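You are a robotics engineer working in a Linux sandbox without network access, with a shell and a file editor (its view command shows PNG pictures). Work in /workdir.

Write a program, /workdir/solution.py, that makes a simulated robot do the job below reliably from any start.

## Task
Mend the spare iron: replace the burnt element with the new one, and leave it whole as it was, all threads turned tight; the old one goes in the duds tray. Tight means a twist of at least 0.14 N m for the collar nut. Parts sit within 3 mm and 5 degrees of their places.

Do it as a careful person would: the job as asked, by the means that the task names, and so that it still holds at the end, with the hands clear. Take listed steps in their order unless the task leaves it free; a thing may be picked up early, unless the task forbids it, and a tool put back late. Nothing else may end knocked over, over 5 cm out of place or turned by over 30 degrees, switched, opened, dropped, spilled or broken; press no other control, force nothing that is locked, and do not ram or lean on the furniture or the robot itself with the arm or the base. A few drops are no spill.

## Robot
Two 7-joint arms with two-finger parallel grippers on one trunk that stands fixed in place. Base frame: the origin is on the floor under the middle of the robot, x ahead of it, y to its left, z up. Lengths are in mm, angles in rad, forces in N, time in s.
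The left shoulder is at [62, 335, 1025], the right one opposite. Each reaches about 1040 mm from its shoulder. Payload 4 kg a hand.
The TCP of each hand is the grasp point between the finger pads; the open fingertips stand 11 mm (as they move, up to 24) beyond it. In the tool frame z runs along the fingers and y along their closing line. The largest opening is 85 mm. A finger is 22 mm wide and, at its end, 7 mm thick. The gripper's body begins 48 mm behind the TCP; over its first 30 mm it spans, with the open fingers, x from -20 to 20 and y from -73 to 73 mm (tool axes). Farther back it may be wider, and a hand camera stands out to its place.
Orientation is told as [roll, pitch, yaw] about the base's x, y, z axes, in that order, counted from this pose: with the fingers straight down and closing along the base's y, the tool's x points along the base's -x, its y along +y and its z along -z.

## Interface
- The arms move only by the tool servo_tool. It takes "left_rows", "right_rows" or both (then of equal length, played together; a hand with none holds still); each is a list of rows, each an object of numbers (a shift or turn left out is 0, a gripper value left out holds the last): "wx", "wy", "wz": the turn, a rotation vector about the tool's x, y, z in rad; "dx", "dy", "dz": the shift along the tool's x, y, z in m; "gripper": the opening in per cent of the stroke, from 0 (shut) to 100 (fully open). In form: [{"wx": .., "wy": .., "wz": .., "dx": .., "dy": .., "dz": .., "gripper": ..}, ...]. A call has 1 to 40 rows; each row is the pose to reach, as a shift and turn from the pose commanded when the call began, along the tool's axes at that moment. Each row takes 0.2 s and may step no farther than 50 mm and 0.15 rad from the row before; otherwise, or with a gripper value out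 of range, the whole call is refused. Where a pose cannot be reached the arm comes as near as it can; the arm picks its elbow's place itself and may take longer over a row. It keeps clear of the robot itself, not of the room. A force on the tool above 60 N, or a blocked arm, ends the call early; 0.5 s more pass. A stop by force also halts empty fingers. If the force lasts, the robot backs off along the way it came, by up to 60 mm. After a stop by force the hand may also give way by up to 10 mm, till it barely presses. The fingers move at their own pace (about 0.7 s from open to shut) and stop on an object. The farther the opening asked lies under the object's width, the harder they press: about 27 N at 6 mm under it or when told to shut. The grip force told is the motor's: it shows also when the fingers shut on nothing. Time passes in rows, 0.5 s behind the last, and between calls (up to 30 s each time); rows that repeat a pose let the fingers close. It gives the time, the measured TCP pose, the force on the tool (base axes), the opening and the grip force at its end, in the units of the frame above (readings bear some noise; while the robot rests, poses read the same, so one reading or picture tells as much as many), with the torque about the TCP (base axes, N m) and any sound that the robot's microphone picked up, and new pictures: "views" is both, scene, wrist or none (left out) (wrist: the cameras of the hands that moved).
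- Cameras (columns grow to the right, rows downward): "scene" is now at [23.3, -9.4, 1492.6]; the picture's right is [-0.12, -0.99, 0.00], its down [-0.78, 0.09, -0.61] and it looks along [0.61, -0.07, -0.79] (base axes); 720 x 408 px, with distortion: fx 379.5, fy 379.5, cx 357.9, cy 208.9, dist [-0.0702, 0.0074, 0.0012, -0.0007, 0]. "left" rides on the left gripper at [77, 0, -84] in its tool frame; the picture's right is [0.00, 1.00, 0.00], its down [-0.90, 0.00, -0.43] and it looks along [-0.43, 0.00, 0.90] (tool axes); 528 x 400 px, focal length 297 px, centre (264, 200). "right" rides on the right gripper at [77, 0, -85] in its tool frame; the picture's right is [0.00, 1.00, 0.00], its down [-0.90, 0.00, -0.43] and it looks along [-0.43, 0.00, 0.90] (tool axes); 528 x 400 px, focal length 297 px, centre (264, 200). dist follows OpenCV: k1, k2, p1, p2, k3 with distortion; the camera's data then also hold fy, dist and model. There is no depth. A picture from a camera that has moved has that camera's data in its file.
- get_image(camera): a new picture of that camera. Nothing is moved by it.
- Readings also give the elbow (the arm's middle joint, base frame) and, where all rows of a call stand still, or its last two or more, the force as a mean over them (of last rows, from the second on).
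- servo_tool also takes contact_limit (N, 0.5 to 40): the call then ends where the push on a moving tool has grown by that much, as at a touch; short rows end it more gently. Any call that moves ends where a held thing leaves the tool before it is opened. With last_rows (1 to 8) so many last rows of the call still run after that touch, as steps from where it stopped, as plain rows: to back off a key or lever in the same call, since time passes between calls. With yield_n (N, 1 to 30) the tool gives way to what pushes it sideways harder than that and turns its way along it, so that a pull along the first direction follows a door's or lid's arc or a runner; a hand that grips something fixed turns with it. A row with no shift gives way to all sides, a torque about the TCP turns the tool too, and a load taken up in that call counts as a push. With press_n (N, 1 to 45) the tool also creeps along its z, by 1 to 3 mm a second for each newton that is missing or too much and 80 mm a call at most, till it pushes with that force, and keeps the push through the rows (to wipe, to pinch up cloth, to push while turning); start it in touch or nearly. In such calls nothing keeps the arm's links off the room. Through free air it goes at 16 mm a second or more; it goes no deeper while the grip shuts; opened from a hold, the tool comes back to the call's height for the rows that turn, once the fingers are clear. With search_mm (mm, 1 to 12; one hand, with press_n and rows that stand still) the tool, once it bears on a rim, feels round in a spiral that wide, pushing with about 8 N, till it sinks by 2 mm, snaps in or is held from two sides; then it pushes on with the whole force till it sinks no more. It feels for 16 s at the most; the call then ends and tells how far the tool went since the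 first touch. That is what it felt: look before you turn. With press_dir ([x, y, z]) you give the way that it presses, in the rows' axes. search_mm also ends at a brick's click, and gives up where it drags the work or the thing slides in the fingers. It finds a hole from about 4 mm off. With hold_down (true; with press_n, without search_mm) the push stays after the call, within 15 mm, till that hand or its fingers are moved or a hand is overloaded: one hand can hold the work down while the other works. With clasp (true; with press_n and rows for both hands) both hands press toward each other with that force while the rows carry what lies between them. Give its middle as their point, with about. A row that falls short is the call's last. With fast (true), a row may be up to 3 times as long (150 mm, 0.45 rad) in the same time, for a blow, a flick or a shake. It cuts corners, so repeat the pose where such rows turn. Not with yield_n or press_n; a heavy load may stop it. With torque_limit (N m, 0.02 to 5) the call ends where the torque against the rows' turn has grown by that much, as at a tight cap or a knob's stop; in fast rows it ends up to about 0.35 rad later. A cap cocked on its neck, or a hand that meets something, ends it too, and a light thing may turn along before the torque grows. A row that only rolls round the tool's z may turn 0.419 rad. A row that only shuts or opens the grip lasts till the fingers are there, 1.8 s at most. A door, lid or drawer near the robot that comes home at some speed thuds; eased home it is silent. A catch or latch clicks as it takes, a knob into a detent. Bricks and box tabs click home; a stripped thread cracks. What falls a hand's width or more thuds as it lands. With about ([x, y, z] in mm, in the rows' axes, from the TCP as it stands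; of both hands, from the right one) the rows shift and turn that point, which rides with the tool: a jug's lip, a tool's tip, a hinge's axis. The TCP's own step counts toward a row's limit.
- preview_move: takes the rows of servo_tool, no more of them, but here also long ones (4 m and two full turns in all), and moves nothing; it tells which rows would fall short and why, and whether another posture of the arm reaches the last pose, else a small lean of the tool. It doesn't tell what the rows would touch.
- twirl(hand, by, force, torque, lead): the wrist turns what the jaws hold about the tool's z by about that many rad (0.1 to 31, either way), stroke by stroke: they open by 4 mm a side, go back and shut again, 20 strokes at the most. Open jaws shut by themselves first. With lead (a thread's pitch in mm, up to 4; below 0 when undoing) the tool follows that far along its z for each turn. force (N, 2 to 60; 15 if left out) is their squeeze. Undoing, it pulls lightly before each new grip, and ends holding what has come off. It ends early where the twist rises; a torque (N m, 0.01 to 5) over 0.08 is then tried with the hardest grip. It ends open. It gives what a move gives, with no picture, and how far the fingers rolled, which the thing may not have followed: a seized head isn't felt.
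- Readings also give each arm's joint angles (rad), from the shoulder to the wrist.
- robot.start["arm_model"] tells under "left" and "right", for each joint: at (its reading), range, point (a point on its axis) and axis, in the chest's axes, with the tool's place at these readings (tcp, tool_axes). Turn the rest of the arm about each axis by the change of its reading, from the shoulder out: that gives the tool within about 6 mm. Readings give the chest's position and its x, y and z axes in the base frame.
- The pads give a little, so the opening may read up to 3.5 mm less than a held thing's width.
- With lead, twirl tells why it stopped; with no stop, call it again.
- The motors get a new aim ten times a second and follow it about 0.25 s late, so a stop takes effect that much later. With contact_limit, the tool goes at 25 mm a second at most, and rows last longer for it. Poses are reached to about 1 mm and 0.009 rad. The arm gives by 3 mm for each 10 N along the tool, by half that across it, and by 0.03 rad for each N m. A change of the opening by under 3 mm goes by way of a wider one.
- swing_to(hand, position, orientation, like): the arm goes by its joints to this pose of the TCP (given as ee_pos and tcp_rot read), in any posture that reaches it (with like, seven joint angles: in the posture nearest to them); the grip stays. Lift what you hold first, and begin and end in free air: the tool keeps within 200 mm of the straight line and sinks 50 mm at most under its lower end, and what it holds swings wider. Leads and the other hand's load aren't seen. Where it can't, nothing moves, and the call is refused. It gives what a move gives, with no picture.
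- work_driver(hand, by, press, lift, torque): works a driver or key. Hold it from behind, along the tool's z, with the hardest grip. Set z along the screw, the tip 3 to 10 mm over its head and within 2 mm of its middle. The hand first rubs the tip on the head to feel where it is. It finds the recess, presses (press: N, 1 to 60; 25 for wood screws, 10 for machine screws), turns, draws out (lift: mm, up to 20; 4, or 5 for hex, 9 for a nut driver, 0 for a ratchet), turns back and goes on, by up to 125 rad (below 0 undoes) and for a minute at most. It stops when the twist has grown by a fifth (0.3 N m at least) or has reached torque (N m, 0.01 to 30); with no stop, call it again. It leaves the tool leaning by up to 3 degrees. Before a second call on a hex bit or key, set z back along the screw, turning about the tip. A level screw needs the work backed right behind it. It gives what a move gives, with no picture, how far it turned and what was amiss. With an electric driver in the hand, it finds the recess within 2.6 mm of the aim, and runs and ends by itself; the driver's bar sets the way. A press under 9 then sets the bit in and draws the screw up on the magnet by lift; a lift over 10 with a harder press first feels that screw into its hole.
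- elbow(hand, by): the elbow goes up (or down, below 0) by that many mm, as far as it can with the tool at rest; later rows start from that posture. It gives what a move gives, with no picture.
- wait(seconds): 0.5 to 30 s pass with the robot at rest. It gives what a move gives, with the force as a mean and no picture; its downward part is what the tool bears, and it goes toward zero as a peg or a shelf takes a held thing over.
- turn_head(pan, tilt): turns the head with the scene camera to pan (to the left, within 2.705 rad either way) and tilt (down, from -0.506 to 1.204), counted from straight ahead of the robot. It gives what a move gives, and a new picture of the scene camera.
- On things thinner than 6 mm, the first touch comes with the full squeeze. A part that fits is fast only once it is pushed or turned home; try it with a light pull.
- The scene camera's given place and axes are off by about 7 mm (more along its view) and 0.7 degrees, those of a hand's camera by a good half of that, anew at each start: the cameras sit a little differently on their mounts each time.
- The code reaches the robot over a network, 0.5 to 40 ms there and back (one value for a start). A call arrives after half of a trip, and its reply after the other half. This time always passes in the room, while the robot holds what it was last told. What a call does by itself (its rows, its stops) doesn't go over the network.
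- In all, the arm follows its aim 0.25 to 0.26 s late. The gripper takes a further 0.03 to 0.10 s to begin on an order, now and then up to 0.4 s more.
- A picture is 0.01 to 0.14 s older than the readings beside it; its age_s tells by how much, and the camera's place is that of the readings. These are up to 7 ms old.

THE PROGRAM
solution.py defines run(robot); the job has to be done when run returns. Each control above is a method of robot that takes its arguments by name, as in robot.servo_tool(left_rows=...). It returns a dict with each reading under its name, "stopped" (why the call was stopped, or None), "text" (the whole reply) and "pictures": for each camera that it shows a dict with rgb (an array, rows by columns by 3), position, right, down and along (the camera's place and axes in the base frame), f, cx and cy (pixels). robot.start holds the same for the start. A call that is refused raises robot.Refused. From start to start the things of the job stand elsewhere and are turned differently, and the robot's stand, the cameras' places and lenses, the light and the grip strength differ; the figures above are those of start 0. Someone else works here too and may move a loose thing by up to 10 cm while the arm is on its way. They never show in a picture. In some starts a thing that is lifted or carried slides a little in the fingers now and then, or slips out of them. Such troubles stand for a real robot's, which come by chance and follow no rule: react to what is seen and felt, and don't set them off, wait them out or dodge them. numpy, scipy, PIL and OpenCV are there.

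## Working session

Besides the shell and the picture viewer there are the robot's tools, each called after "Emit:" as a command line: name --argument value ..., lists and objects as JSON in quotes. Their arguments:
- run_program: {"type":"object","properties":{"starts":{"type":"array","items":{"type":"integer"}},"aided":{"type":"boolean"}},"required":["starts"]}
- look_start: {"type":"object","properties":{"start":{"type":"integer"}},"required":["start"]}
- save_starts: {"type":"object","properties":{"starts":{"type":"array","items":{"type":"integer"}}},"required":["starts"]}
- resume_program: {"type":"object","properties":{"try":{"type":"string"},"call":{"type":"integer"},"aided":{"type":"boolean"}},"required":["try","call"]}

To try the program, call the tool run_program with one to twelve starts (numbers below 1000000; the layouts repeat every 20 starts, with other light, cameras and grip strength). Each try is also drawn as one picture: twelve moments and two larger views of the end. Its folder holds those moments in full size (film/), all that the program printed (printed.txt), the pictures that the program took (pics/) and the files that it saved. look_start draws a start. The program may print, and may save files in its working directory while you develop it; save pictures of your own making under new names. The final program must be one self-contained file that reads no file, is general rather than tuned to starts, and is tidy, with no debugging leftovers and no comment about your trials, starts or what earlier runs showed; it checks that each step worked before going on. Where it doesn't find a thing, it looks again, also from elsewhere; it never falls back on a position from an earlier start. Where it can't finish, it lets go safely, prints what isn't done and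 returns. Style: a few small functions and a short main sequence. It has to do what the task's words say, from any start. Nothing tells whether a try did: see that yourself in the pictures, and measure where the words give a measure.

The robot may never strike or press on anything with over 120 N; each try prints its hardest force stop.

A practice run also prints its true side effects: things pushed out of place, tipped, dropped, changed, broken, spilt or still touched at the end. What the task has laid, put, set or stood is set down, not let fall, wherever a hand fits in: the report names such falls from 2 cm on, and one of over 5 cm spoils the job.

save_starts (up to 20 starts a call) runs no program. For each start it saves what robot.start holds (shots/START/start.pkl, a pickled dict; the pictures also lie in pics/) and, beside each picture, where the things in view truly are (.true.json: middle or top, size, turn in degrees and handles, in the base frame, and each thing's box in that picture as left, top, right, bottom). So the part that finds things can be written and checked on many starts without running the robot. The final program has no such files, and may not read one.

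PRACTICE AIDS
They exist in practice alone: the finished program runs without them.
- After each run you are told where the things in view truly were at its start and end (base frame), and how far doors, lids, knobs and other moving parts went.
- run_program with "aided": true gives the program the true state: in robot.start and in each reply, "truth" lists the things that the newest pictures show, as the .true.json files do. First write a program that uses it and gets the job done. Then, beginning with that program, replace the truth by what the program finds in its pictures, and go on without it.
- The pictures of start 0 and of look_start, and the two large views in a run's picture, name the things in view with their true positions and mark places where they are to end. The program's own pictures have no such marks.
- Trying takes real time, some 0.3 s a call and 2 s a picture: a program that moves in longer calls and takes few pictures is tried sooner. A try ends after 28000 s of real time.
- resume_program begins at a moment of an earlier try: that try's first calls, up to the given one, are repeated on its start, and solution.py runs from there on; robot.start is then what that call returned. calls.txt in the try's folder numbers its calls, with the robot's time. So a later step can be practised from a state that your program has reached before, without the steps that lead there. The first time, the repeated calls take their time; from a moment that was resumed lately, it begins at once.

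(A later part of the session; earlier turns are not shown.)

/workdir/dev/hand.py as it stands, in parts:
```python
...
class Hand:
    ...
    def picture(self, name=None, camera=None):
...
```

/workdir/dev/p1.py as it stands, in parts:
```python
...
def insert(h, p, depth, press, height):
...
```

```bash
cd /workdir
cat > dev/vis.py <<'EOF'
import cv2
import numpy as np
from scipy.optimize import least_squares, minimize
from scipy.spatial.transform import Rotation

class View:
    def __init__(self, picture, mount=np.zeros(6)):
        self.picture, self.rgb = picture, picture['rgb']
        axes = np.array([picture[k] for k in ('right', 'down', 'along')], float).T
        self.origin = np.array(picture['position'], float) + axes @ mount[:3]
        self.axes = axes @ Rotation.from_rotvec(mount[3:] / 100).as_matrix()
        self.lens = np.array([[picture['f'], 0, picture['cx'] - HALF], [0, picture.get('fy', picture['f']), picture['cy'] - HALF], [0, 0, 1]])
        self.dist = np.array(picture.get('dist', np.zeros(5)), float)
    def project(self, points):
        local = (np.asarray(points, float) - self.origin) @ self.axes
        x, y = (local[..., k] / np.maximum(local[..., 2], 1.0) for k in (0, 1))
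        k1, k2, p1, p2, k3 = self.dist
        r2 = np.minimum(x * x + y * y, 4.0)
        scale = 1 + r2 * (k1 + r2 * (k2 + r2 * k3))
        x, y = x * scale + 2 * p1 * x * y + p2 * (r2 + 2 * x * x), y * scale + p1 * (r2 + 2 * y * y) + 2 * p2 * x * y
        return np.stack([self.lens[0, 0] * x + self.lens[0, 2], self.lens[1, 1] * y + self.lens[1, 2]], -1)
    def on_plane(self, pixels, z):
        flat = cv2.undistortPoints(np.asarray(pixels, float).reshape(-1, 1, 2), self.lens, self.dist)[:, 0]
        rays = np.c_[flat, np.ones(len(flat))] @ self.axes.T
        return self.origin + rays * ((z - self.origin[2]) / rays[:, 2:])
HALF = 0.5

def calibrate(pictures, bench=780.0):
    sift = cv2.SIFT_create(contrastThreshold=0.012)
    feats = [sift.detectAndCompute(cv2.cvtColor(p['rgb'], cv2.COLOR_RGB2GRAY), None) for p in pictures]
    pairs = []
    for i in range(len(pictures)):
        for j in range(i):
            found = cv2.BFMatcher().knnMatch(feats[i][1], feats[j][1], k=2)
            good = [m for m, other in found if m.distance < 0.8 * other.distance]
            a = np.array([feats[i][0][m.queryIdx].pt for m in good]) - SIFT_OFF
            b = np.array([feats[j][0][m.trainIdx].pt for m in good]) - SIFT_OFF
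            if len(good) > 10: pairs.append((i, j, a, b))
    def gaps(x):
        views = [View(p, x[:6]) for p in pictures]
        return np.concatenate([(views[i].on_plane(a, x[6]) - views[j].on_plane(b, x[6]))[:, :2] for i, j, a, b in pairs])
    x = np.r_[np.zeros(6), bench]
    for limit in (30, 6, 2.5, 1.5):
        keep = np.linalg.norm(gaps(x), axis=1) < limit
        x = least_squares(lambda x: np.r_[gaps(x)[keep].ravel(), x[:6] / 10], x, loss='cauchy', f_scale=limit / 4).x
    return x[:6], x[6], keep.sum(), len(keep), np.sqrt((gaps(x)[keep] ** 2).mean())
SIFT_OFF = 0.25
EOF
cat > dev/t_cal.py <<'EOF'
import sys, glob, pickle, time; sys.path.insert(0,'dev')
from vis import *
C={}
for d in sorted(glob.glob('runs/012_*')):
    P=[pickle.load(open(f'{d}/cal{k}.pkl','rb'))['P'] for k in range(5)]
    t=time.time(); m,h,n,N,r=calibrate(P); C[d]=(m,h)
    print(d,np.round(m,2),round(h,2),n,N,round(r,2),round(time.time()-t,1))
pickle.dump(C,open('dev/cal.pkl','wb'))
EOF
python3 dev/t_cal.py; python3 - <<'EOF'
import pickle,cv2,numpy as np,glob
rows=[]
for s in (3,8,12,15):
    rows.append(np.hstack([pickle.load(open(f'/workdir/runs/012_start{s}/{n}.pkl','rb'))['P']['rgb'][:,:,::-1] for n in ('cal0','cal1','cal3','blk4')]))
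cv2.imwrite('/tmp/m.png',cv2.resize(np.vstack(rows),None,fx=0.8,fy=0.8,interpolation=cv2.INTER_AREA))
EOF
```

```text
runs/012_start1 [-2.49 -2.95 -3.84 -0.25 -0.08  0.52] 780.5 5463 6488 0.33 2.0
runs/012_start10 [-1.84  1.13  5.61 -0.06  0.8  -0.84] 780.55 5898 6641 0.29 1.9
runs/012_start11 [-1.33 -2.36 -0.21  0.05  0.25 -0.02] 780.2 5705 6934 0.3 1.9
runs/012_start12 [-3.81 -0.59 -4.8   0.79 -0.01 -0.8 ] 779.45 5082 5939 0.33 1.6
runs/012_start15 [-1.42 -3.67 -8.3  -0.75 -0.71  0.75] 779.84 5734 6932 0.28 2.1
runs/012_start17 [ 0.15 -0.25  6.01 -0.4   0.22  0.46] 779.08 4724 5438 0.29 1.5
runs/012_start18 [ 1.79  2.21  1.01 -0.15 -0.34  0.77] 779.52 5263 6136 0.37 1.9
runs/012_start3 [ 2.37  3.4   1.91  0.24 -0.14  0.09] 779.81 5674 6561 0.31 2.3
runs/012_start5 [-0.39  1.53  2.29  0.42  0.04 -0.18] 779.49 4398 5207 0.28 1.5
runs/012_start8 [-0.94 -3.55 -6.31  0.53  0.24 -0.66] 781.22 5852 7241 0.32 2.5
```

View /tmp/m.png

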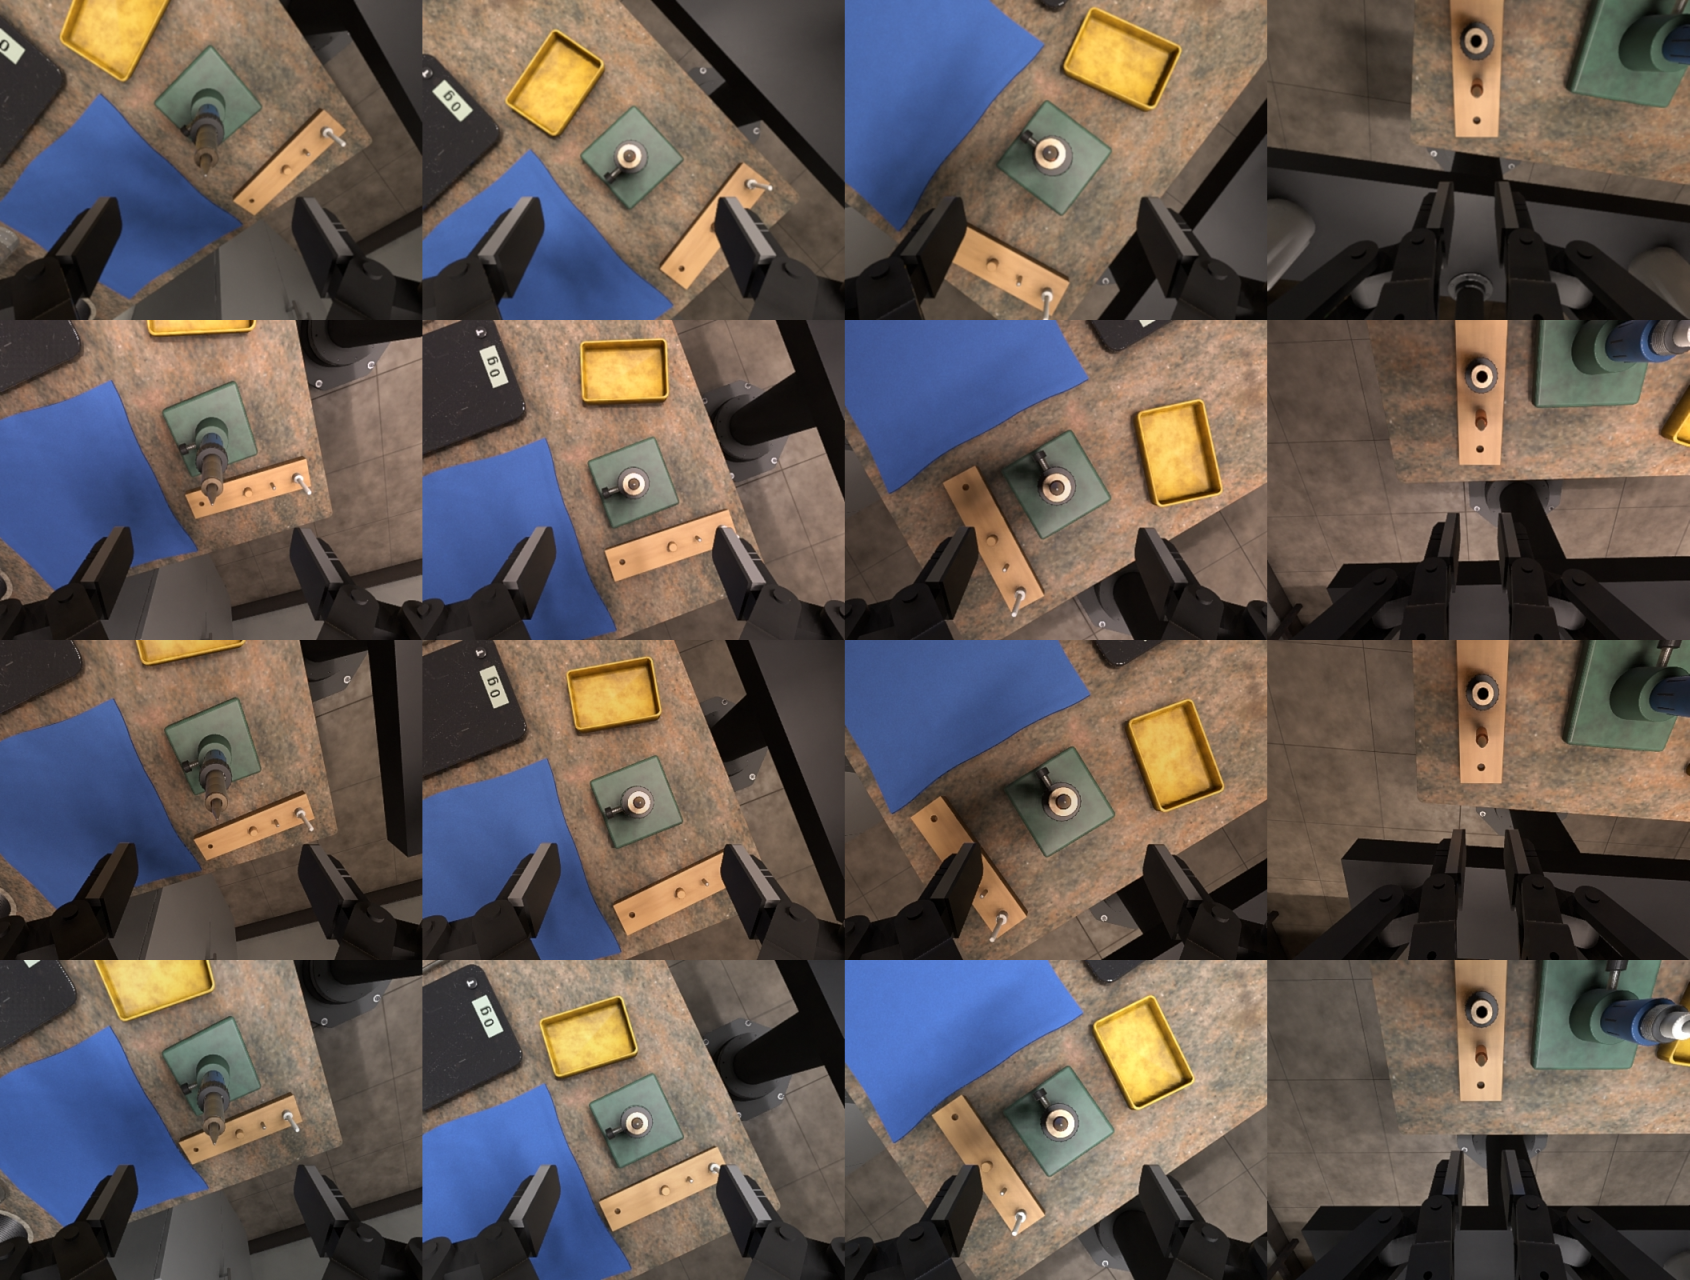

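```bash
cd /workdir
cat > dev/t_prof.py <<'EOF'
import sys, glob, pickle, time; sys.path.insert(0,'dev')
from vis import *
C=pickle.load(open('dev/cal.pkl','rb'))
def samp(img,px): 
    return cv2.remap(img,px[...,0].astype(np.float32),px[...,1].astype(np.float32),cv2.INTER_LINEAR)
tiles=[]
for d in sorted(C)[:10]:
    m,h=C[d]; D=pickle.load(open(f'{d}/cal3.pkl','rb')); v=View(D['P'],m)
    c=[t for t in D['truth'] if t['name']=='collar nut'][0]['centre']
    g=np.arange(-20,20,0.125); X,Y=np.meshgrid(g,g)
    col=[]
    for z in (976,922):
        im=samp(v.rgb,v.project(np.stack([c[0]+X,c[1]+Y,0*X+z+h-780],-1)))[:,:,::-1].copy()
        for r in ((4.5,8.75) if z==976 else (16,)):
            for a in np.arange(0,6.28,0.4): cv2.circle(im,(int(160+8*r*np.cos(a)),int(160+8*r*np.sin(a))),1,(0,255,0),-1)
        col.append(im)
    tiles.append(np.vstack(col))
cv2.imwrite('/tmp/m.png',np.hstack(tiles[:5]))
EOF
python3 dev/t_prof.py
```

```text
(no output)
```

View /tmp/m.png

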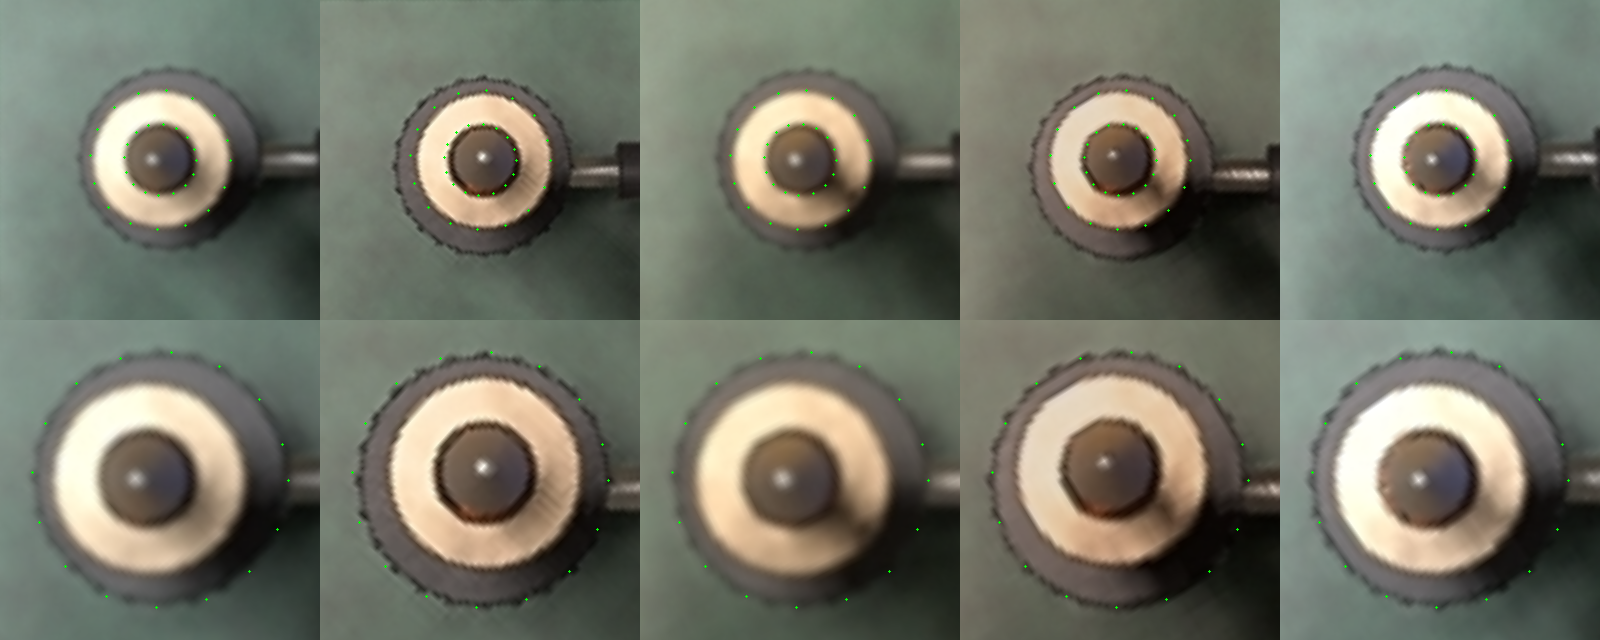

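```bash
cd /workdir; ls; ls dev; cat dev/hand.py
```

```text
dev
pics
runs
shots
solution.py
start0
cal.pkl
e1.py
e10.py
e2.py
e3.py
e4.py
e5.py
e6.py
e7.py
e8.py
e9.py
hand.py
lib.py
mont.py
p1.py
t_cal.py
t_prof.py
vis.py
import numpy as np, cv2, pickle
from scipy.spatial.transform import Rotation
DOWN = np.diag([-1.0, 1.0, -1.0])
UP = np.array([0.0, 0.0, 1.0])

def attitude(yaw, pitch=0.0, roll=0.0):
    return Rotation.from_euler('xyz', [roll, pitch, yaw]).as_matrix() @ DOWN

def pose(point, yaw, pitch=0.0, tool=(0, 0, 0)):
    return np.r_[np.asarray(point, float) - attitude(yaw, pitch) @ tool, yaw, pitch]

class Trouble(Exception): pass

class Watch:
    def __init__(s): s.prev = {}; s.rel = {}; s.n = 0; s.T = {}
    def __call__(s, hand, r, tag):
        s.n += 1
        for t in r.get('truth') or []:
            n = t['name']; s.T[n] = t
            if n not in ('hollow copper bit', 'steel barrel', 'new element', 'burnt element', 'collar nut', 'iron parts block', 'duds tray', 'spare iron stand'): continue
            c = np.array(t['centre']); key = np.r_[c, t['tilt']]
            held = hand.holding == n or (hand.holding == 'steel barrel' and n == 'collar nut')
            if held:
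                rel = np.r_[hand.rot.T @ (c - hand.pos), t['tilt'] * (hand.side == 'left')]
                if n in s.rel and np.abs(rel - s.rel[n]).max() > 1.9 and n != 'collar nut':
                    print(f'  !! call {s.n} t={r["clock"]} {tag}: {n} in hand {np.round(s.rel[n],1)} -> {np.round(rel,1)} w={hand.width} at {hand.pos}')
                    s.rel[n] = rel
                s.rel.setdefault(n, rel); s.prev[n] = key
            else:
                s.rel.pop(n, None)
                if n in s.prev and np.abs(key - s.prev[n]).max() > 2.9 and n != 'collar nut':
                    print(f'  !! call {s.n} t={r["clock"]} {tag}: {n} moved {s.prev[n]} -> {key} yaw {t["yaw"]} hand at {hand.pos}')
                    s.prev[n] = key
                s.prev.setdefault(n, key)
        extra = [l.split('; the commanded')[0] for l in r['text'].split('\n') if not l.startswith(('left_', 'right_', 'clock', 'chest', 'head', 'left joints', 'right joints'))]
        extra = [e for e in extra if 'by as much as was asked' not in e]
        if extra and tag != 'pic': print(f'  call {s.n} {tag} z={hand.pos[2]}:', ' | '.join(extra).replace('stopped in row 3 (left hand): it sank and bears again, or is held from two sides', 'sank').replace('the left tool went since the first touch', 'went')[:260])
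WATCH = Watch()

class Hand:
    def __init__(self, robot, side):
        self.robot, self.side, self.holding = robot, side, None
        self.read(robot.start)
        self.resync()
        self.goal = np.r_[self.pos, self.rpy[2], self.rpy[1]]
        self.shoulder = np.array([62.0, 335.0 if side == 'left' else -335.0])
    def read(self, reply, tag=''):
        get = lambda key: np.array(reply[f'{self.side}_{key}'], float)
        self.pos, self.rpy = get('ee_pos'), get('tcp_rot')
        self.rot = attitude(*self.rpy[::-1])
        self.force, self.torque, self.width = get('contact_force'), get('wrist_torque'), float(get('gripper_width'))
        self.text, self.stopped = reply['text'], reply['stopped']
        if tag: WATCH(self, reply, tag)
    def resync(self):
        self.aim, self.aim_rot = self.pos, self.rot
    def easy_yaw(self, xy):
        d = self.shoulder - xy[:2]
        sign = np.sign(self.shoulder[1])
        return sign * (np.arctan2(sign * d[1], d[0]) % (2 * np.pi))
    def play(self, path, opening=None, tag='move', **options):
        for k in range(0, len(path), 40):
            part, rows = path[k:k + 40], []
            for p in part:
                shift = self.aim_rot.T @ (p[:3] - self.aim) / 1000
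                turn = Rotation.from_matrix(self.aim_rot.T @ attitude(*p[3:])).as_rotvec()
                rows.append(dict(zip(('dx', 'dy', 'dz', 'wx', 'wy', 'wz'), np.r_[shift, turn].tolist())))
                if opening is not None: rows[-1]['gripper'] = float(np.clip(opening / 0.85, 0, 100))
            self.read(self.robot.servo_tool(**{self.side + '_rows': rows}, **options), tag)
            if self.stopped or 'out of reach' in self.text or 'press_n' in options:
                self.resync()
                yaw = min((p[3] for p in [self.goal, *part]), key=lambda y: abs(wrap(y - self.rpy[2])))
                self.goal = np.r_[self.pos, yaw + wrap(self.rpy[2] - yaw), self.rpy[1] if 'out of reach' in self.text else self.goal[4]]
                return False
            self.goal, self.aim, self.aim_rot = part[-1], part[-1][:3], attitude(*part[-1][3:])
        return True
    def line(self, a, b, step=30.0):
        n = int(max(1, np.ceil(np.linalg.norm(b[:3] - a[:3]) / step), np.ceil(np.linalg.norm(b[3:] - a[3:]) / 0.13)))
        return list(np.linspace(a, b, n + 1)[1:])
    def move(self, *targets, opening=None, step=30.0, rest=0, **options):
        path, a = [], self.goal
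        for b in targets:
            path += self.line(a, b, step); a = b
        return self.play(path + [a] * rest, opening, **options)
    def at_height(self, z):
        return np.r_[self.goal[:2], z, self.goal[3:]]
    def travel(self, target, height, **options):
        top = max(height, target[2])
        return self.move(self.at_height(max(top, self.goal[2])), np.r_[target[:2], top, target[3:]], target, **options)
    def settle(self, target, tol=0.5, tries=5):
        for k in range(tries):
            self.move(target + [0, 0, 0.8 * (tries - k), 0, 0], step=4, tag='settle')
            miss = self.pos - self.goal[:3]
            if np.hypot(*miss[:2]) < tol: break
            self.aim = self.aim + 0.7 * miss
    def grip(self, opening, **kw):
        self.play([self.goal], opening, tag='grip')
        return self.width
    def picture(self, name=None, camera=None):
        camera = camera or self.side
        r = self.robot.get_image(camera=camera)
        WATCH(self, r, 'pic')
        P = r['pictures'][camera]
        if name:
            pickle.dump(dict(P=P, pos=self.pos, rot=self.rot, w=self.width, truth=r.get('truth')), open(name + '.pkl', 'wb'))
        return P

def wrap(a): return (a + np.pi) % (2 * np.pi) - np.pi
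```

```bash
cd /workdir; cat dev/p1.py; cat dev/vis.py; cat dev/t_cal.py; cat dev/mont.py
```

```text
TILT = 0.52
CAM = (77, 0, -84); LOOK = 0.444
def nut_pose(c, z, yaw): return pose([*c, z], yaw, TILT, (0, 0, 14))
def tr(name): 
    t = WATCH.T[name]; return np.array(t.get('centre', t.get('top')))[:2], np.radians(t['yaw'])
def stroke(h, c, z, a, b, **kw):
    n = int(np.ceil(abs(b - a) / 0.14))
    return h.play([nut_pose(c, z + 1.5 * (y - a) / (2 * np.pi) * kw.get('lead', 1), y) for y in np.linspace(a, b, n + 1)[1:]], tag='stroke', **{k: v for k, v in kw.items() if k != 'lead'})
def twist(h, c):
    return h.torque[2] + np.cross(np.r_[h.pos[:2] - c, 0] / 1000, h.force)[2]
def unscrew(L, c):
    y0 = L.easy_yaw(c); a, b = y0 - 1.4, y0 + 1.4; z = 913.0
    L.travel(nut_pose(c, 935, a), 1050, opening=50); L.move(nut_pose(c, z, a), step=5, contact_limit=5)
    for k in range(10):
        L.grip(26); stroke(L, c, z, a, b); z += 0.67
        if k >= 6:
            L.move(nut_pose(c, z + 5, b), step=1, contact_limit=6, tag='tug')
            free = not L.stopped
            L.move(nut_pose(c, z, b), step=2, tag='back')
            if free: break
        L.grip(44); stroke(L, c, z, b, a, lead=0)
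    print('unscrewed after', k + 1)
    L.grip(50); L.move(L.at_height(1050))
def screw(L, c):
    y0 = L.easy_yaw(c); a, b = y0 - 1.4, y0 + 1.4; z = 917.0
    L.travel(nut_pose(c, 940, b), 1050, opening=50); L.move(nut_pose(c, z, b), step=5, contact_limit=5)
    turned = 0
    for k in range(10):
        L.grip(26)
        if turned < 14:
            stroke(L, c, z - 0.5, b, a); turned += 2.8
        else:
            ok = stroke(L, c, z - 0.5, b, a, torque_limit=0.08); turned += b - L.goal[3]
            if not ok:
                print('torque stop at', turned / 2 / np.pi)
                y = L.goal[3]; tw = []
                for j in range(1, 9):
                    L.play([nut_pose(c, z - 0.5, y - 0.04 * j)] * 3, tag='tighten'); tw.append(round(twist(L, c), 2))
                print(tw)
                if np.median(tw[-4:]) > 0.18: break
        z -= 0.67
        L.grip(44); stroke(L, c, z, L.goal[3], b, lead=0)
    L.grip(50); L.move(L.at_height(1060))
def block_place(L, s, name):
    c, yaw = tr('iron parts block'); yaw += np.pi / 2
    y = wrap(yaw) + np.pi
    L.travel(pose([*c, 1060], y, LOOK * 0, CAM) + [0, 0, 0, 0, 0], 1070, rest=1)
    L.picture(name)
    c, yaw = tr('iron parts block'); yaw += np.pi / 2
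    return c + s * np.array([np.cos(yaw), np.sin(yaw)]), wrap(yaw) + np.pi
def pick(h, name, p, opening, lift, above=60):
    h.travel(p + [0, 0, above, 0, 0], 1070 if p[2] > 900 else 0, opening=opening); h.picture('pre_%s_%d' % (name.split()[0] + name.split()[-1], p[2]))
    h.move(p + [0, 0, 8, 0, 0], step=10); h.settle(p); h.move(p); h.grip(0); h.holding = name
    off = h.pos - p[:3]
    print('picked', name, h.width, np.round(off, 1))
    h.move(p + [0, 0, lift, 0, 0], step=6, tag='lift')
    h.picture('held_%s_%d' % (name.split()[0] + name.split()[-1], p[2]))
    if h.width < 3: raise Trouble('lost ' + name)
def insert(h, p, depth, press, height):
    h.travel(p + [0, 0, depth + 12, 0, 0], height, tag='carry')
    if h.width < 3 or h.stopped: raise Trouble('lost')
    h.picture('ins_%s_%d' % (h.holding.split()[0] + h.holding.split()[-1], p[2]))
    h.settle(p + [0, 0, depth + 3, 0, 0])
    for k in range(3):
        h.move(h.at_height(p[2] - 3), step=3, contact_limit=2.5, tag='feel')
        print('    felt', np.round(h.pos - p[:3], 1))
        if h.pos[2] < p[2] + 2: break
        h.play([h.goal] * 3, press_n=press, search_mm=4, tag='search')
    h.move(h.at_height(p[2] - 6), step=1, contact_limit=press, tag='home')
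    print('inserted', h.holding, np.round(h.pos - p[:3], 1))
    h.holding = None
    h.grip(h.width + 16); h.move(h.at_height(h.goal[2] + 60), step=15)
def run(robot):
    L, R = Hand(robot, 'left'), Hand(robot, 'right')
    WATCH(L, robot.start, 'pic'); WATCH.n = 0
    try: job(L, R)
    except Trouble as e:
        print('TROUBLE', e); L.play([L.goal]*10); L.picture('end_scene', 'scene'); L.picture('end_left')
def job(L, R):
    c, _ = tr('collar nut'); y0 = L.easy_yaw(c)
    parkR, parkL = pose([300, -580, 1100], -1.8), pose([300, 580, 1100], 1.8)
    R.move(parkR)
    L.picture('scene0', 'scene')
    L.travel(pose([*c, 1050], y0 - 1.4), 1070, rest=1); L.picture('cal0')
    for k, dy in enumerate((-1.4, 1.4, 0)):
        L.move(pose([*c, 1150 if k < 2 else 1110], y0 + dy, LOOK, CAM), rest=1); L.picture('cal%d' % (k + 1))
    L.move(pose([*c, 1050], y0), rest=1); L.picture('cal4')
    block_place(L, 0, 'blk0')
    unscrew(L, c)
    yb = wrap(tr('iron parts block')[1] + np.pi / 2) + np.pi
    pick(L, 'steel barrel', pose([*c, 960], yb), 36, 110, 75)
    xy, yb = block_place(L, 0, 'blk1'); insert(L, pose([*xy, 842], yb), 24, 6, 0)
    pick(L, 'hollow copper bit', pose([*c, 962], yb), 30, 60, 70)
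    xy, yb = block_place(L, -40, 'blk2'); insert(L, pose([*xy, 832], yb), 18, 6, 0)
    L.travel(parkL, 1070)
    yr = R.easy_yaw(c)
    pick(R, 'burnt element', pose([*c, 952], yr, 0.785, (0, 0, 12)), 24, 40)
    t, ty = tr('duds'); ty = ty + np.pi / 2; ty = wrap(2 * (ty - yr)) / 2 + yr
    R.travel(pose([*t, 1050], ty, 0.2, CAM), 1030, rest=1); R.picture('tray')
    t, _ = tr('duds'); d = attitude(ty)[:2, 0]
    R.move(pose([*(t + 14 * d), 850], ty, -0.4, (0, 0, 12)))
    R.move(R.at_height(R.goal[2] - 55), step=3, contact_limit=2.5); print('tray touch', R.pos)
    R.holding = None; R.grip(20); R.move(R.at_height(950)); R.picture('tray_after'); R.travel(parkR, 1050)
    xy, yb = block_place(L, -80, 'blk3'); pick(L, 'new element', pose([*xy, 837], yb), 24, 40)
    insert(L, pose([*c, 955], yb), 10, 12, 1000)
    xy, yb = block_place(L, -40, 'blk4'); pick(L, 'hollow copper bit', pose([*xy, 832], yb), 30, 40)
    insert(L, pose([*c, 962], yb), 44, 8, 1030)
    xy, yb = block_place(L, 0, 'blk5'); pick(L, 'steel barrel', pose([*xy, 842], yb), 36, 40)
    insert(L, pose([*c, 960], yb), 97, 10, 1070)
    screw(L, c)
    L.picture('final')
    L.travel(parkL, 1070)
    print('DONE')
import cv2
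import numpy as np
from scipy.optimize import least_squares, minimize
from scipy.spatial.transform import Rotation

class View:
    def __init__(self, picture, mount=np.zeros(6)):
        self.picture, self.rgb = picture, picture['rgb']
        axes = np.array([picture[k] for k in ('right', 'down', 'along')], float).T
        self.origin = np.array(picture['position'], float) + axes @ mount[:3]
        self.axes = axes @ Rotation.from_rotvec(mount[3:] / 100).as_matrix()
        self.lens = np.array([[picture['f'], 0, picture['cx'] - HALF], [0, picture.get('fy', picture['f']), picture['cy'] - HALF], [0, 0, 1]])
        self.dist = np.array(picture.get('dist', np.zeros(5)), float)
    def project(self, points):
        local = (np.asarray(points, float) - self.origin) @ self.axes
        x, y = (local[..., k] / np.maximum(local[..., 2], 1.0) for k in (0, 1))
        k1, k2, p1, p2, k3 = self.dist
        r2 = np.minimum(x * x + y * y, 4.0)
        scale = 1 + r2 * (k1 + r2 * (k2 + r2 * k3))
        x, y = x * scale + 2 * p1 * x * y + p2 * (r2 + 2 * x * x), y * scale + p1 * (r2 + 2 * y * y) + 2 * p2 * x * y
        return np.stack([self.lens[0, 0] * x + self.lens[0, 2], self.lens[1, 1] * y + self.lens[1, 2]], -1)
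    def on_plane(self, pixels, z):
        flat = cv2.undistortPoints(np.asarray(pixels, float).reshape(-1, 1, 2), self.lens, self.dist)[:, 0]
        rays = np.c_[flat, np.ones(len(flat))] @ self.axes.T
        return self.origin + rays * ((z - self.origin[2]) / rays[:, 2:])
HALF = 0.5

def calibrate(pictures, bench=780.0):
    sift = cv2.SIFT_create(contrastThreshold=0.012)
    feats = [sift.detectAndCompute(cv2.cvtColor(p['rgb'], cv2.COLOR_RGB2GRAY), None) for p in pictures]
    pairs = []
    for i in range(len(pictures)):
        for j in range(i):
            found = cv2.BFMatcher().knnMatch(feats[i][1], feats[j][1], k=2)
            good = [m for m, other in found if m.distance < 0.8 * other.distance]
            a = np.array([feats[i][0][m.queryIdx].pt for m in good]) - SIFT_OFF
            b = np.array([feats[j][0][m.trainIdx].pt for m in good]) - SIFT_OFF
            if len(good) > 10: pairs.append((i, j, a, b))
    def gaps(x):
        views = [View(p, x[:6]) for p in pictures]
        return np.concatenate([(views[i].on_plane(a, x[6]) - views[j].on_plane(b, x[6]))[:, :2] for i, j, a, b in pairs])
    x = np.r_[np.zeros(6), bench]
    for limit in (30, 6, 2.5, 1.5):
        keep = np.linalg.norm(gaps(x), axis=1) < limit
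        x = least_squares(lambda x: np.r_[gaps(x)[keep].ravel(), x[:6] / 10], x, loss='cauchy', f_scale=limit / 4).x
    return x[:6], x[6], keep.sum(), len(keep), np.sqrt((gaps(x)[keep] ** 2).mean())
SIFT_OFF = 0.25
import sys, glob, pickle, time; sys.path.insert(0,'dev')
from vis import *
C={}
for d in sorted(glob.glob('runs/012_*')):
    P=[pickle.load(open(f'{d}/cal{k}.pkl','rb'))['P'] for k in range(5)]
    t=time.time(); m,h,n,N,r=calibrate(P); C[d]=(m,h)
    print(d,np.round(m,2),round(h,2),n,N,round(r,2),round(time.time()-t,1))
pickle.dump(C,open('dev/cal.pkl','wb'))
import sys, cv2, numpy as np
def mont(files, out, cols=3, scale=1.0, crop=None):
    ims=[]
    for f in files:
        im=cv2.imread(f)
        if crop: im=im[crop[1]:crop[3],crop[0]:crop[2]]
        im=cv2.resize(im,None,fx=scale,fy=scale,interpolation=cv2.INTER_CUBIC if scale>1 else cv2.INTER_AREA)
        cv2.putText(im,f.split('/')[-2][:12]+'/'+f.split('/')[-1][:-4],(3,12),0,0.4,(0,255,255),1)
        ims.append(im)
    h=max(i.shape[0] for i in ims); w=max(i.shape[1] for i in ims)
    rows=(len(ims)+cols-1)//cols
    W=np.zeros((rows*h,cols*w,3),np.uint8)
    for k,im in enumerate(ims):
        W[(k//cols)*h:(k//cols)*h+im.shape[0],(k%cols)*w:(k%cols)*w+im.shape[1]]=im
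    cv2.imwrite(out,W)
if __name__=='__main__':
    import argparse
    a=argparse.ArgumentParser(); a.add_argument('files',nargs='+'); a.add_argument('-o',default='/tmp/m.png'); a.add_argument('-c',type=int,default=3); a.add_argument('-s',type=float,default=1.0); a.add_argument('-x',default=None)
    a=a.parse_args(); mont(a.files,a.o,a.c,a.s,[int(v) for v in a.x.split(',')] if a.x else None)
```

```bash
cd /workdir; cat dev/t_prof.py; ls shots/0 shots/0/pics; ls runs; ls runs/012_start1; python -c "
import json,glob
for f in glob.glob('shots/0/pics/*scene*.true.json'): 
    for t in json.load(open(f)): print(t)
" | head -40
```

```text
import sys, glob, pickle, time; sys.path.insert(0,'dev')
from vis import *
C=pickle.load(open('dev/cal.pkl','rb'))
def samp(img,px): 
    return cv2.remap(img,px[...,0].astype(np.float32),px[...,1].astype(np.float32),cv2.INTER_LINEAR)
tiles=[]
for d in sorted(C)[:10]:
    m,h=C[d]; D=pickle.load(open(f'{d}/cal3.pkl','rb')); v=View(D['P'],m)
    c=[t for t in D['truth'] if t['name']=='collar nut'][0]['centre']
    g=np.arange(-20,20,0.125); X,Y=np.meshgrid(g,g)
    col=[]
    for z in (976,922):
        im=samp(v.rgb,v.project(np.stack([c[0]+X,c[1]+Y,0*X+z+h-780],-1)))[:,:,::-1].copy()
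        for r in ((4.5,8.75) if z==976 else (16,)):
            for a in np.arange(0,6.28,0.4): cv2.circle(im,(int(160+8*r*np.cos(a)),int(160+8*r*np.sin(a))),1,(0,255,0),-1)
        col.append(im)
    tiles.append(np.vstack(col))
cv2.imwrite('/tmp/m.png',np.hstack(tiles[:5]))
shots/0:
pics
start.pkl

shots/0/pics:
000_left.json
000_left.png
000_left.true.json
000_right.json
000_right.png
000_right.true.json
000_scene.json
000_scene.png
000_scene.true.json
002_start2
003_start2
004_start2
005_start2
006_start2
007_start2
008_start2
009_start2
010_start2
011_start0
012_start1
012_start10
012_start11
012_start12
012_start15
012_start17
012_start18
012_start3
012_start5
012_start8
013_start1
blk0.pkl
blk1.pkl
blk2.pkl
blk3.pkl
blk4.pkl
blk5.pkl
cal0.pkl
cal1.pkl
cal2.pkl
cal3.pkl
cal4.pkl
calls.txt
film
film.png
final.pkl
held_burntelement_960.pkl
held_hollowbit_832.pkl
held_hollowbit_962.pkl
held_newelement_837.pkl
held_steelbarrel_842.pkl
held_steelbarrel_960.pkl
ins_hollowbit_832.pkl
ins_hollowbit_962.pkl
ins_newelement_955.pkl
ins_steelbarrel_842.pkl
ins_steelbarrel_960.pkl
pics
pre_burntelement_960.pkl
pre_hollowbit_832.pkl
pre_hollowbit_962.pkl
pre_newelement_837.pkl
pre_steelbarrel_842.pkl
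pre_steelbarrel_960.pkl
printed.txt
scene0.pkl
solution.py
tray.pkl
tray_after.pkl
time_s
things
```

```bash
cd /workdir; python dev/mont.py $(for i in 0 1 2 3 4 5; do ls shots/$i/pics/*scene.png; done) -c 2 -o /tmp/m.png
```

```text
(no output)
```

View /tmp/m.png

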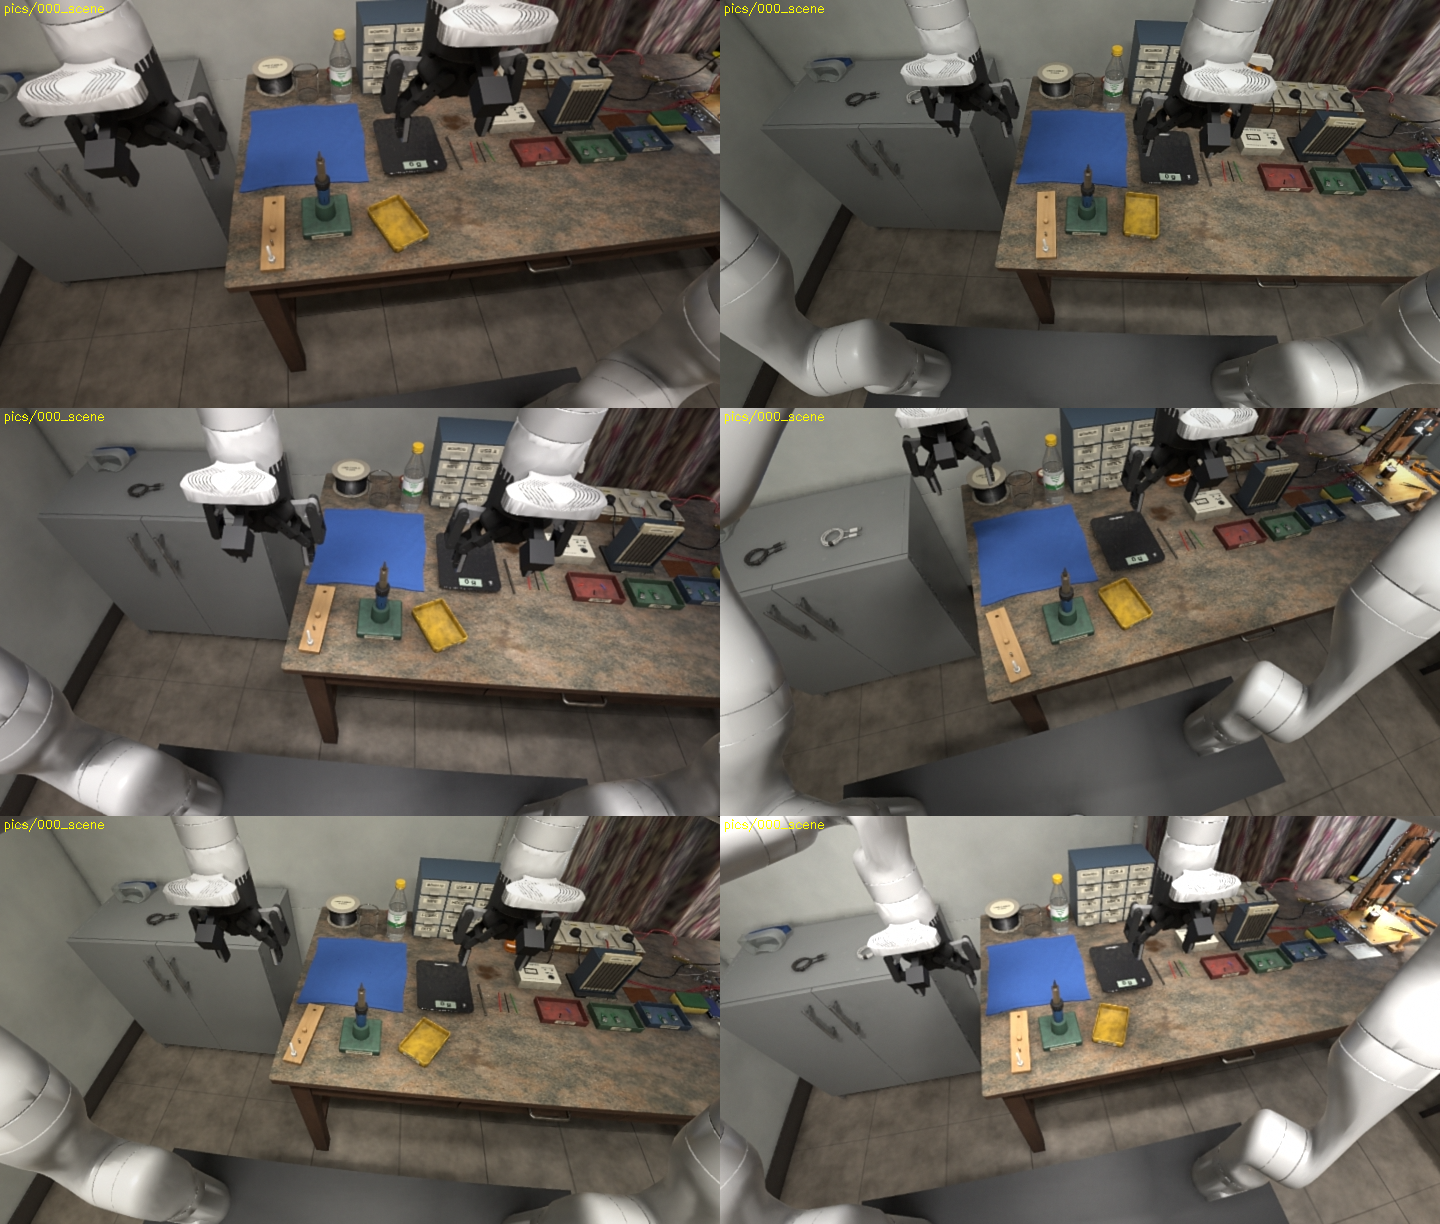

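```bash
cd /workdir; python - <<'E'
import json,pickle
d=json.load(open('shots/0/pics/000_scene.true.json'))
print(d.keys())
for t in d['things']: print(t)
S=pickle.load(open('shots/0/start.pkl','rb'))
print(S.keys()); print({k:v for k,v in S['pictures']['scene'].items() if k!='rgb'})
E
```

```text
dict_keys(['time_s', 'things'])
{'name': 'hollow copper bit', 'centre': [550.0, -5.0, 964.0], 'size': [12.0, 12.0, 75.0], 'yaw': -90.0, 'tilt': 0, 'foot_top_z': [926.0, 1001.0], 'box': [318, 150, 322, 161]}
{'name': 'steel barrel', 'centre': [550.0, -5.0, 945.0], 'size': [22.0, 22.0, 62.0], 'yaw': -90.0, 'tilt': 0, 'foot_top_z': [914.0, 976.0], 'box': [316, 157, 327, 182]}
{'name': 'new element', 'centre': [444.0, 117.0, 819.0], 'size': [14.0, 14.0, 66.0], 'yaw': -91.0, 'tilt': 0, 'foot_top_z': [786.0, 852.0], 'box': [266, 246, 276, 263]}
{'name': 'collar nut', 'centre': [550.0, -5.0, 913.0], 'size': [32.0, 32.0, 18.0], 'yaw': -90.0, 'tilt': 0, 'foot_top_z': [904.0, 922.0], 'box': [314, 174, 330, 190]}
{'name': 'duds', 'top': [513.0, -166.0, 784.0], 'size': [84.0, 124.0], 'yaw': -68.0}
{'name': 'iron parts block', 'centre': [524.0, 116.0, 797.0], 'size': [50.0, 200.0, 34.0], 'yaw': -91.0, 'tilt': 0, 'foot_top_z': [780.0, 814.0], 'box': [260, 195, 285, 274]}
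dict_keys(['stopped', 'text', 'clock', 'left_ee_pos', 'left_tcp_rot', 'left_contact_force', 'left_wrist_torque', 'left_gripper_width', 'left_gripper_force', 'left_joint angles', 'left_elbow', 'right_ee_pos', 'right_tcp_rot', 'right_contact_force', 'right_wrist_torque', 'right_gripper_width', 'right_gripper_force', 'right_joint angles', 'right_elbow', 'chest position', 'chest axes', 'head pan, tilt', 'pictures', 'arm_model'])
{'position': array([  23.3,   -9.4, 1492.6]), 'right': array([-0.1184, -0.993 ,  0.    ]), 'down': array([-0.7846,  0.0935, -0.6129]), 'along': array([ 0.6086, -0.0726, -0.7902]), 'f': 379.5, 'cx': 357.9, 'cy': 208.9, 'fy': 379.5, 'dist': array([-0.0702,  0.0074,  0.0012, -0.0007,  0.    ]), 'model': 'radial', 'age_s': 0.028}
```

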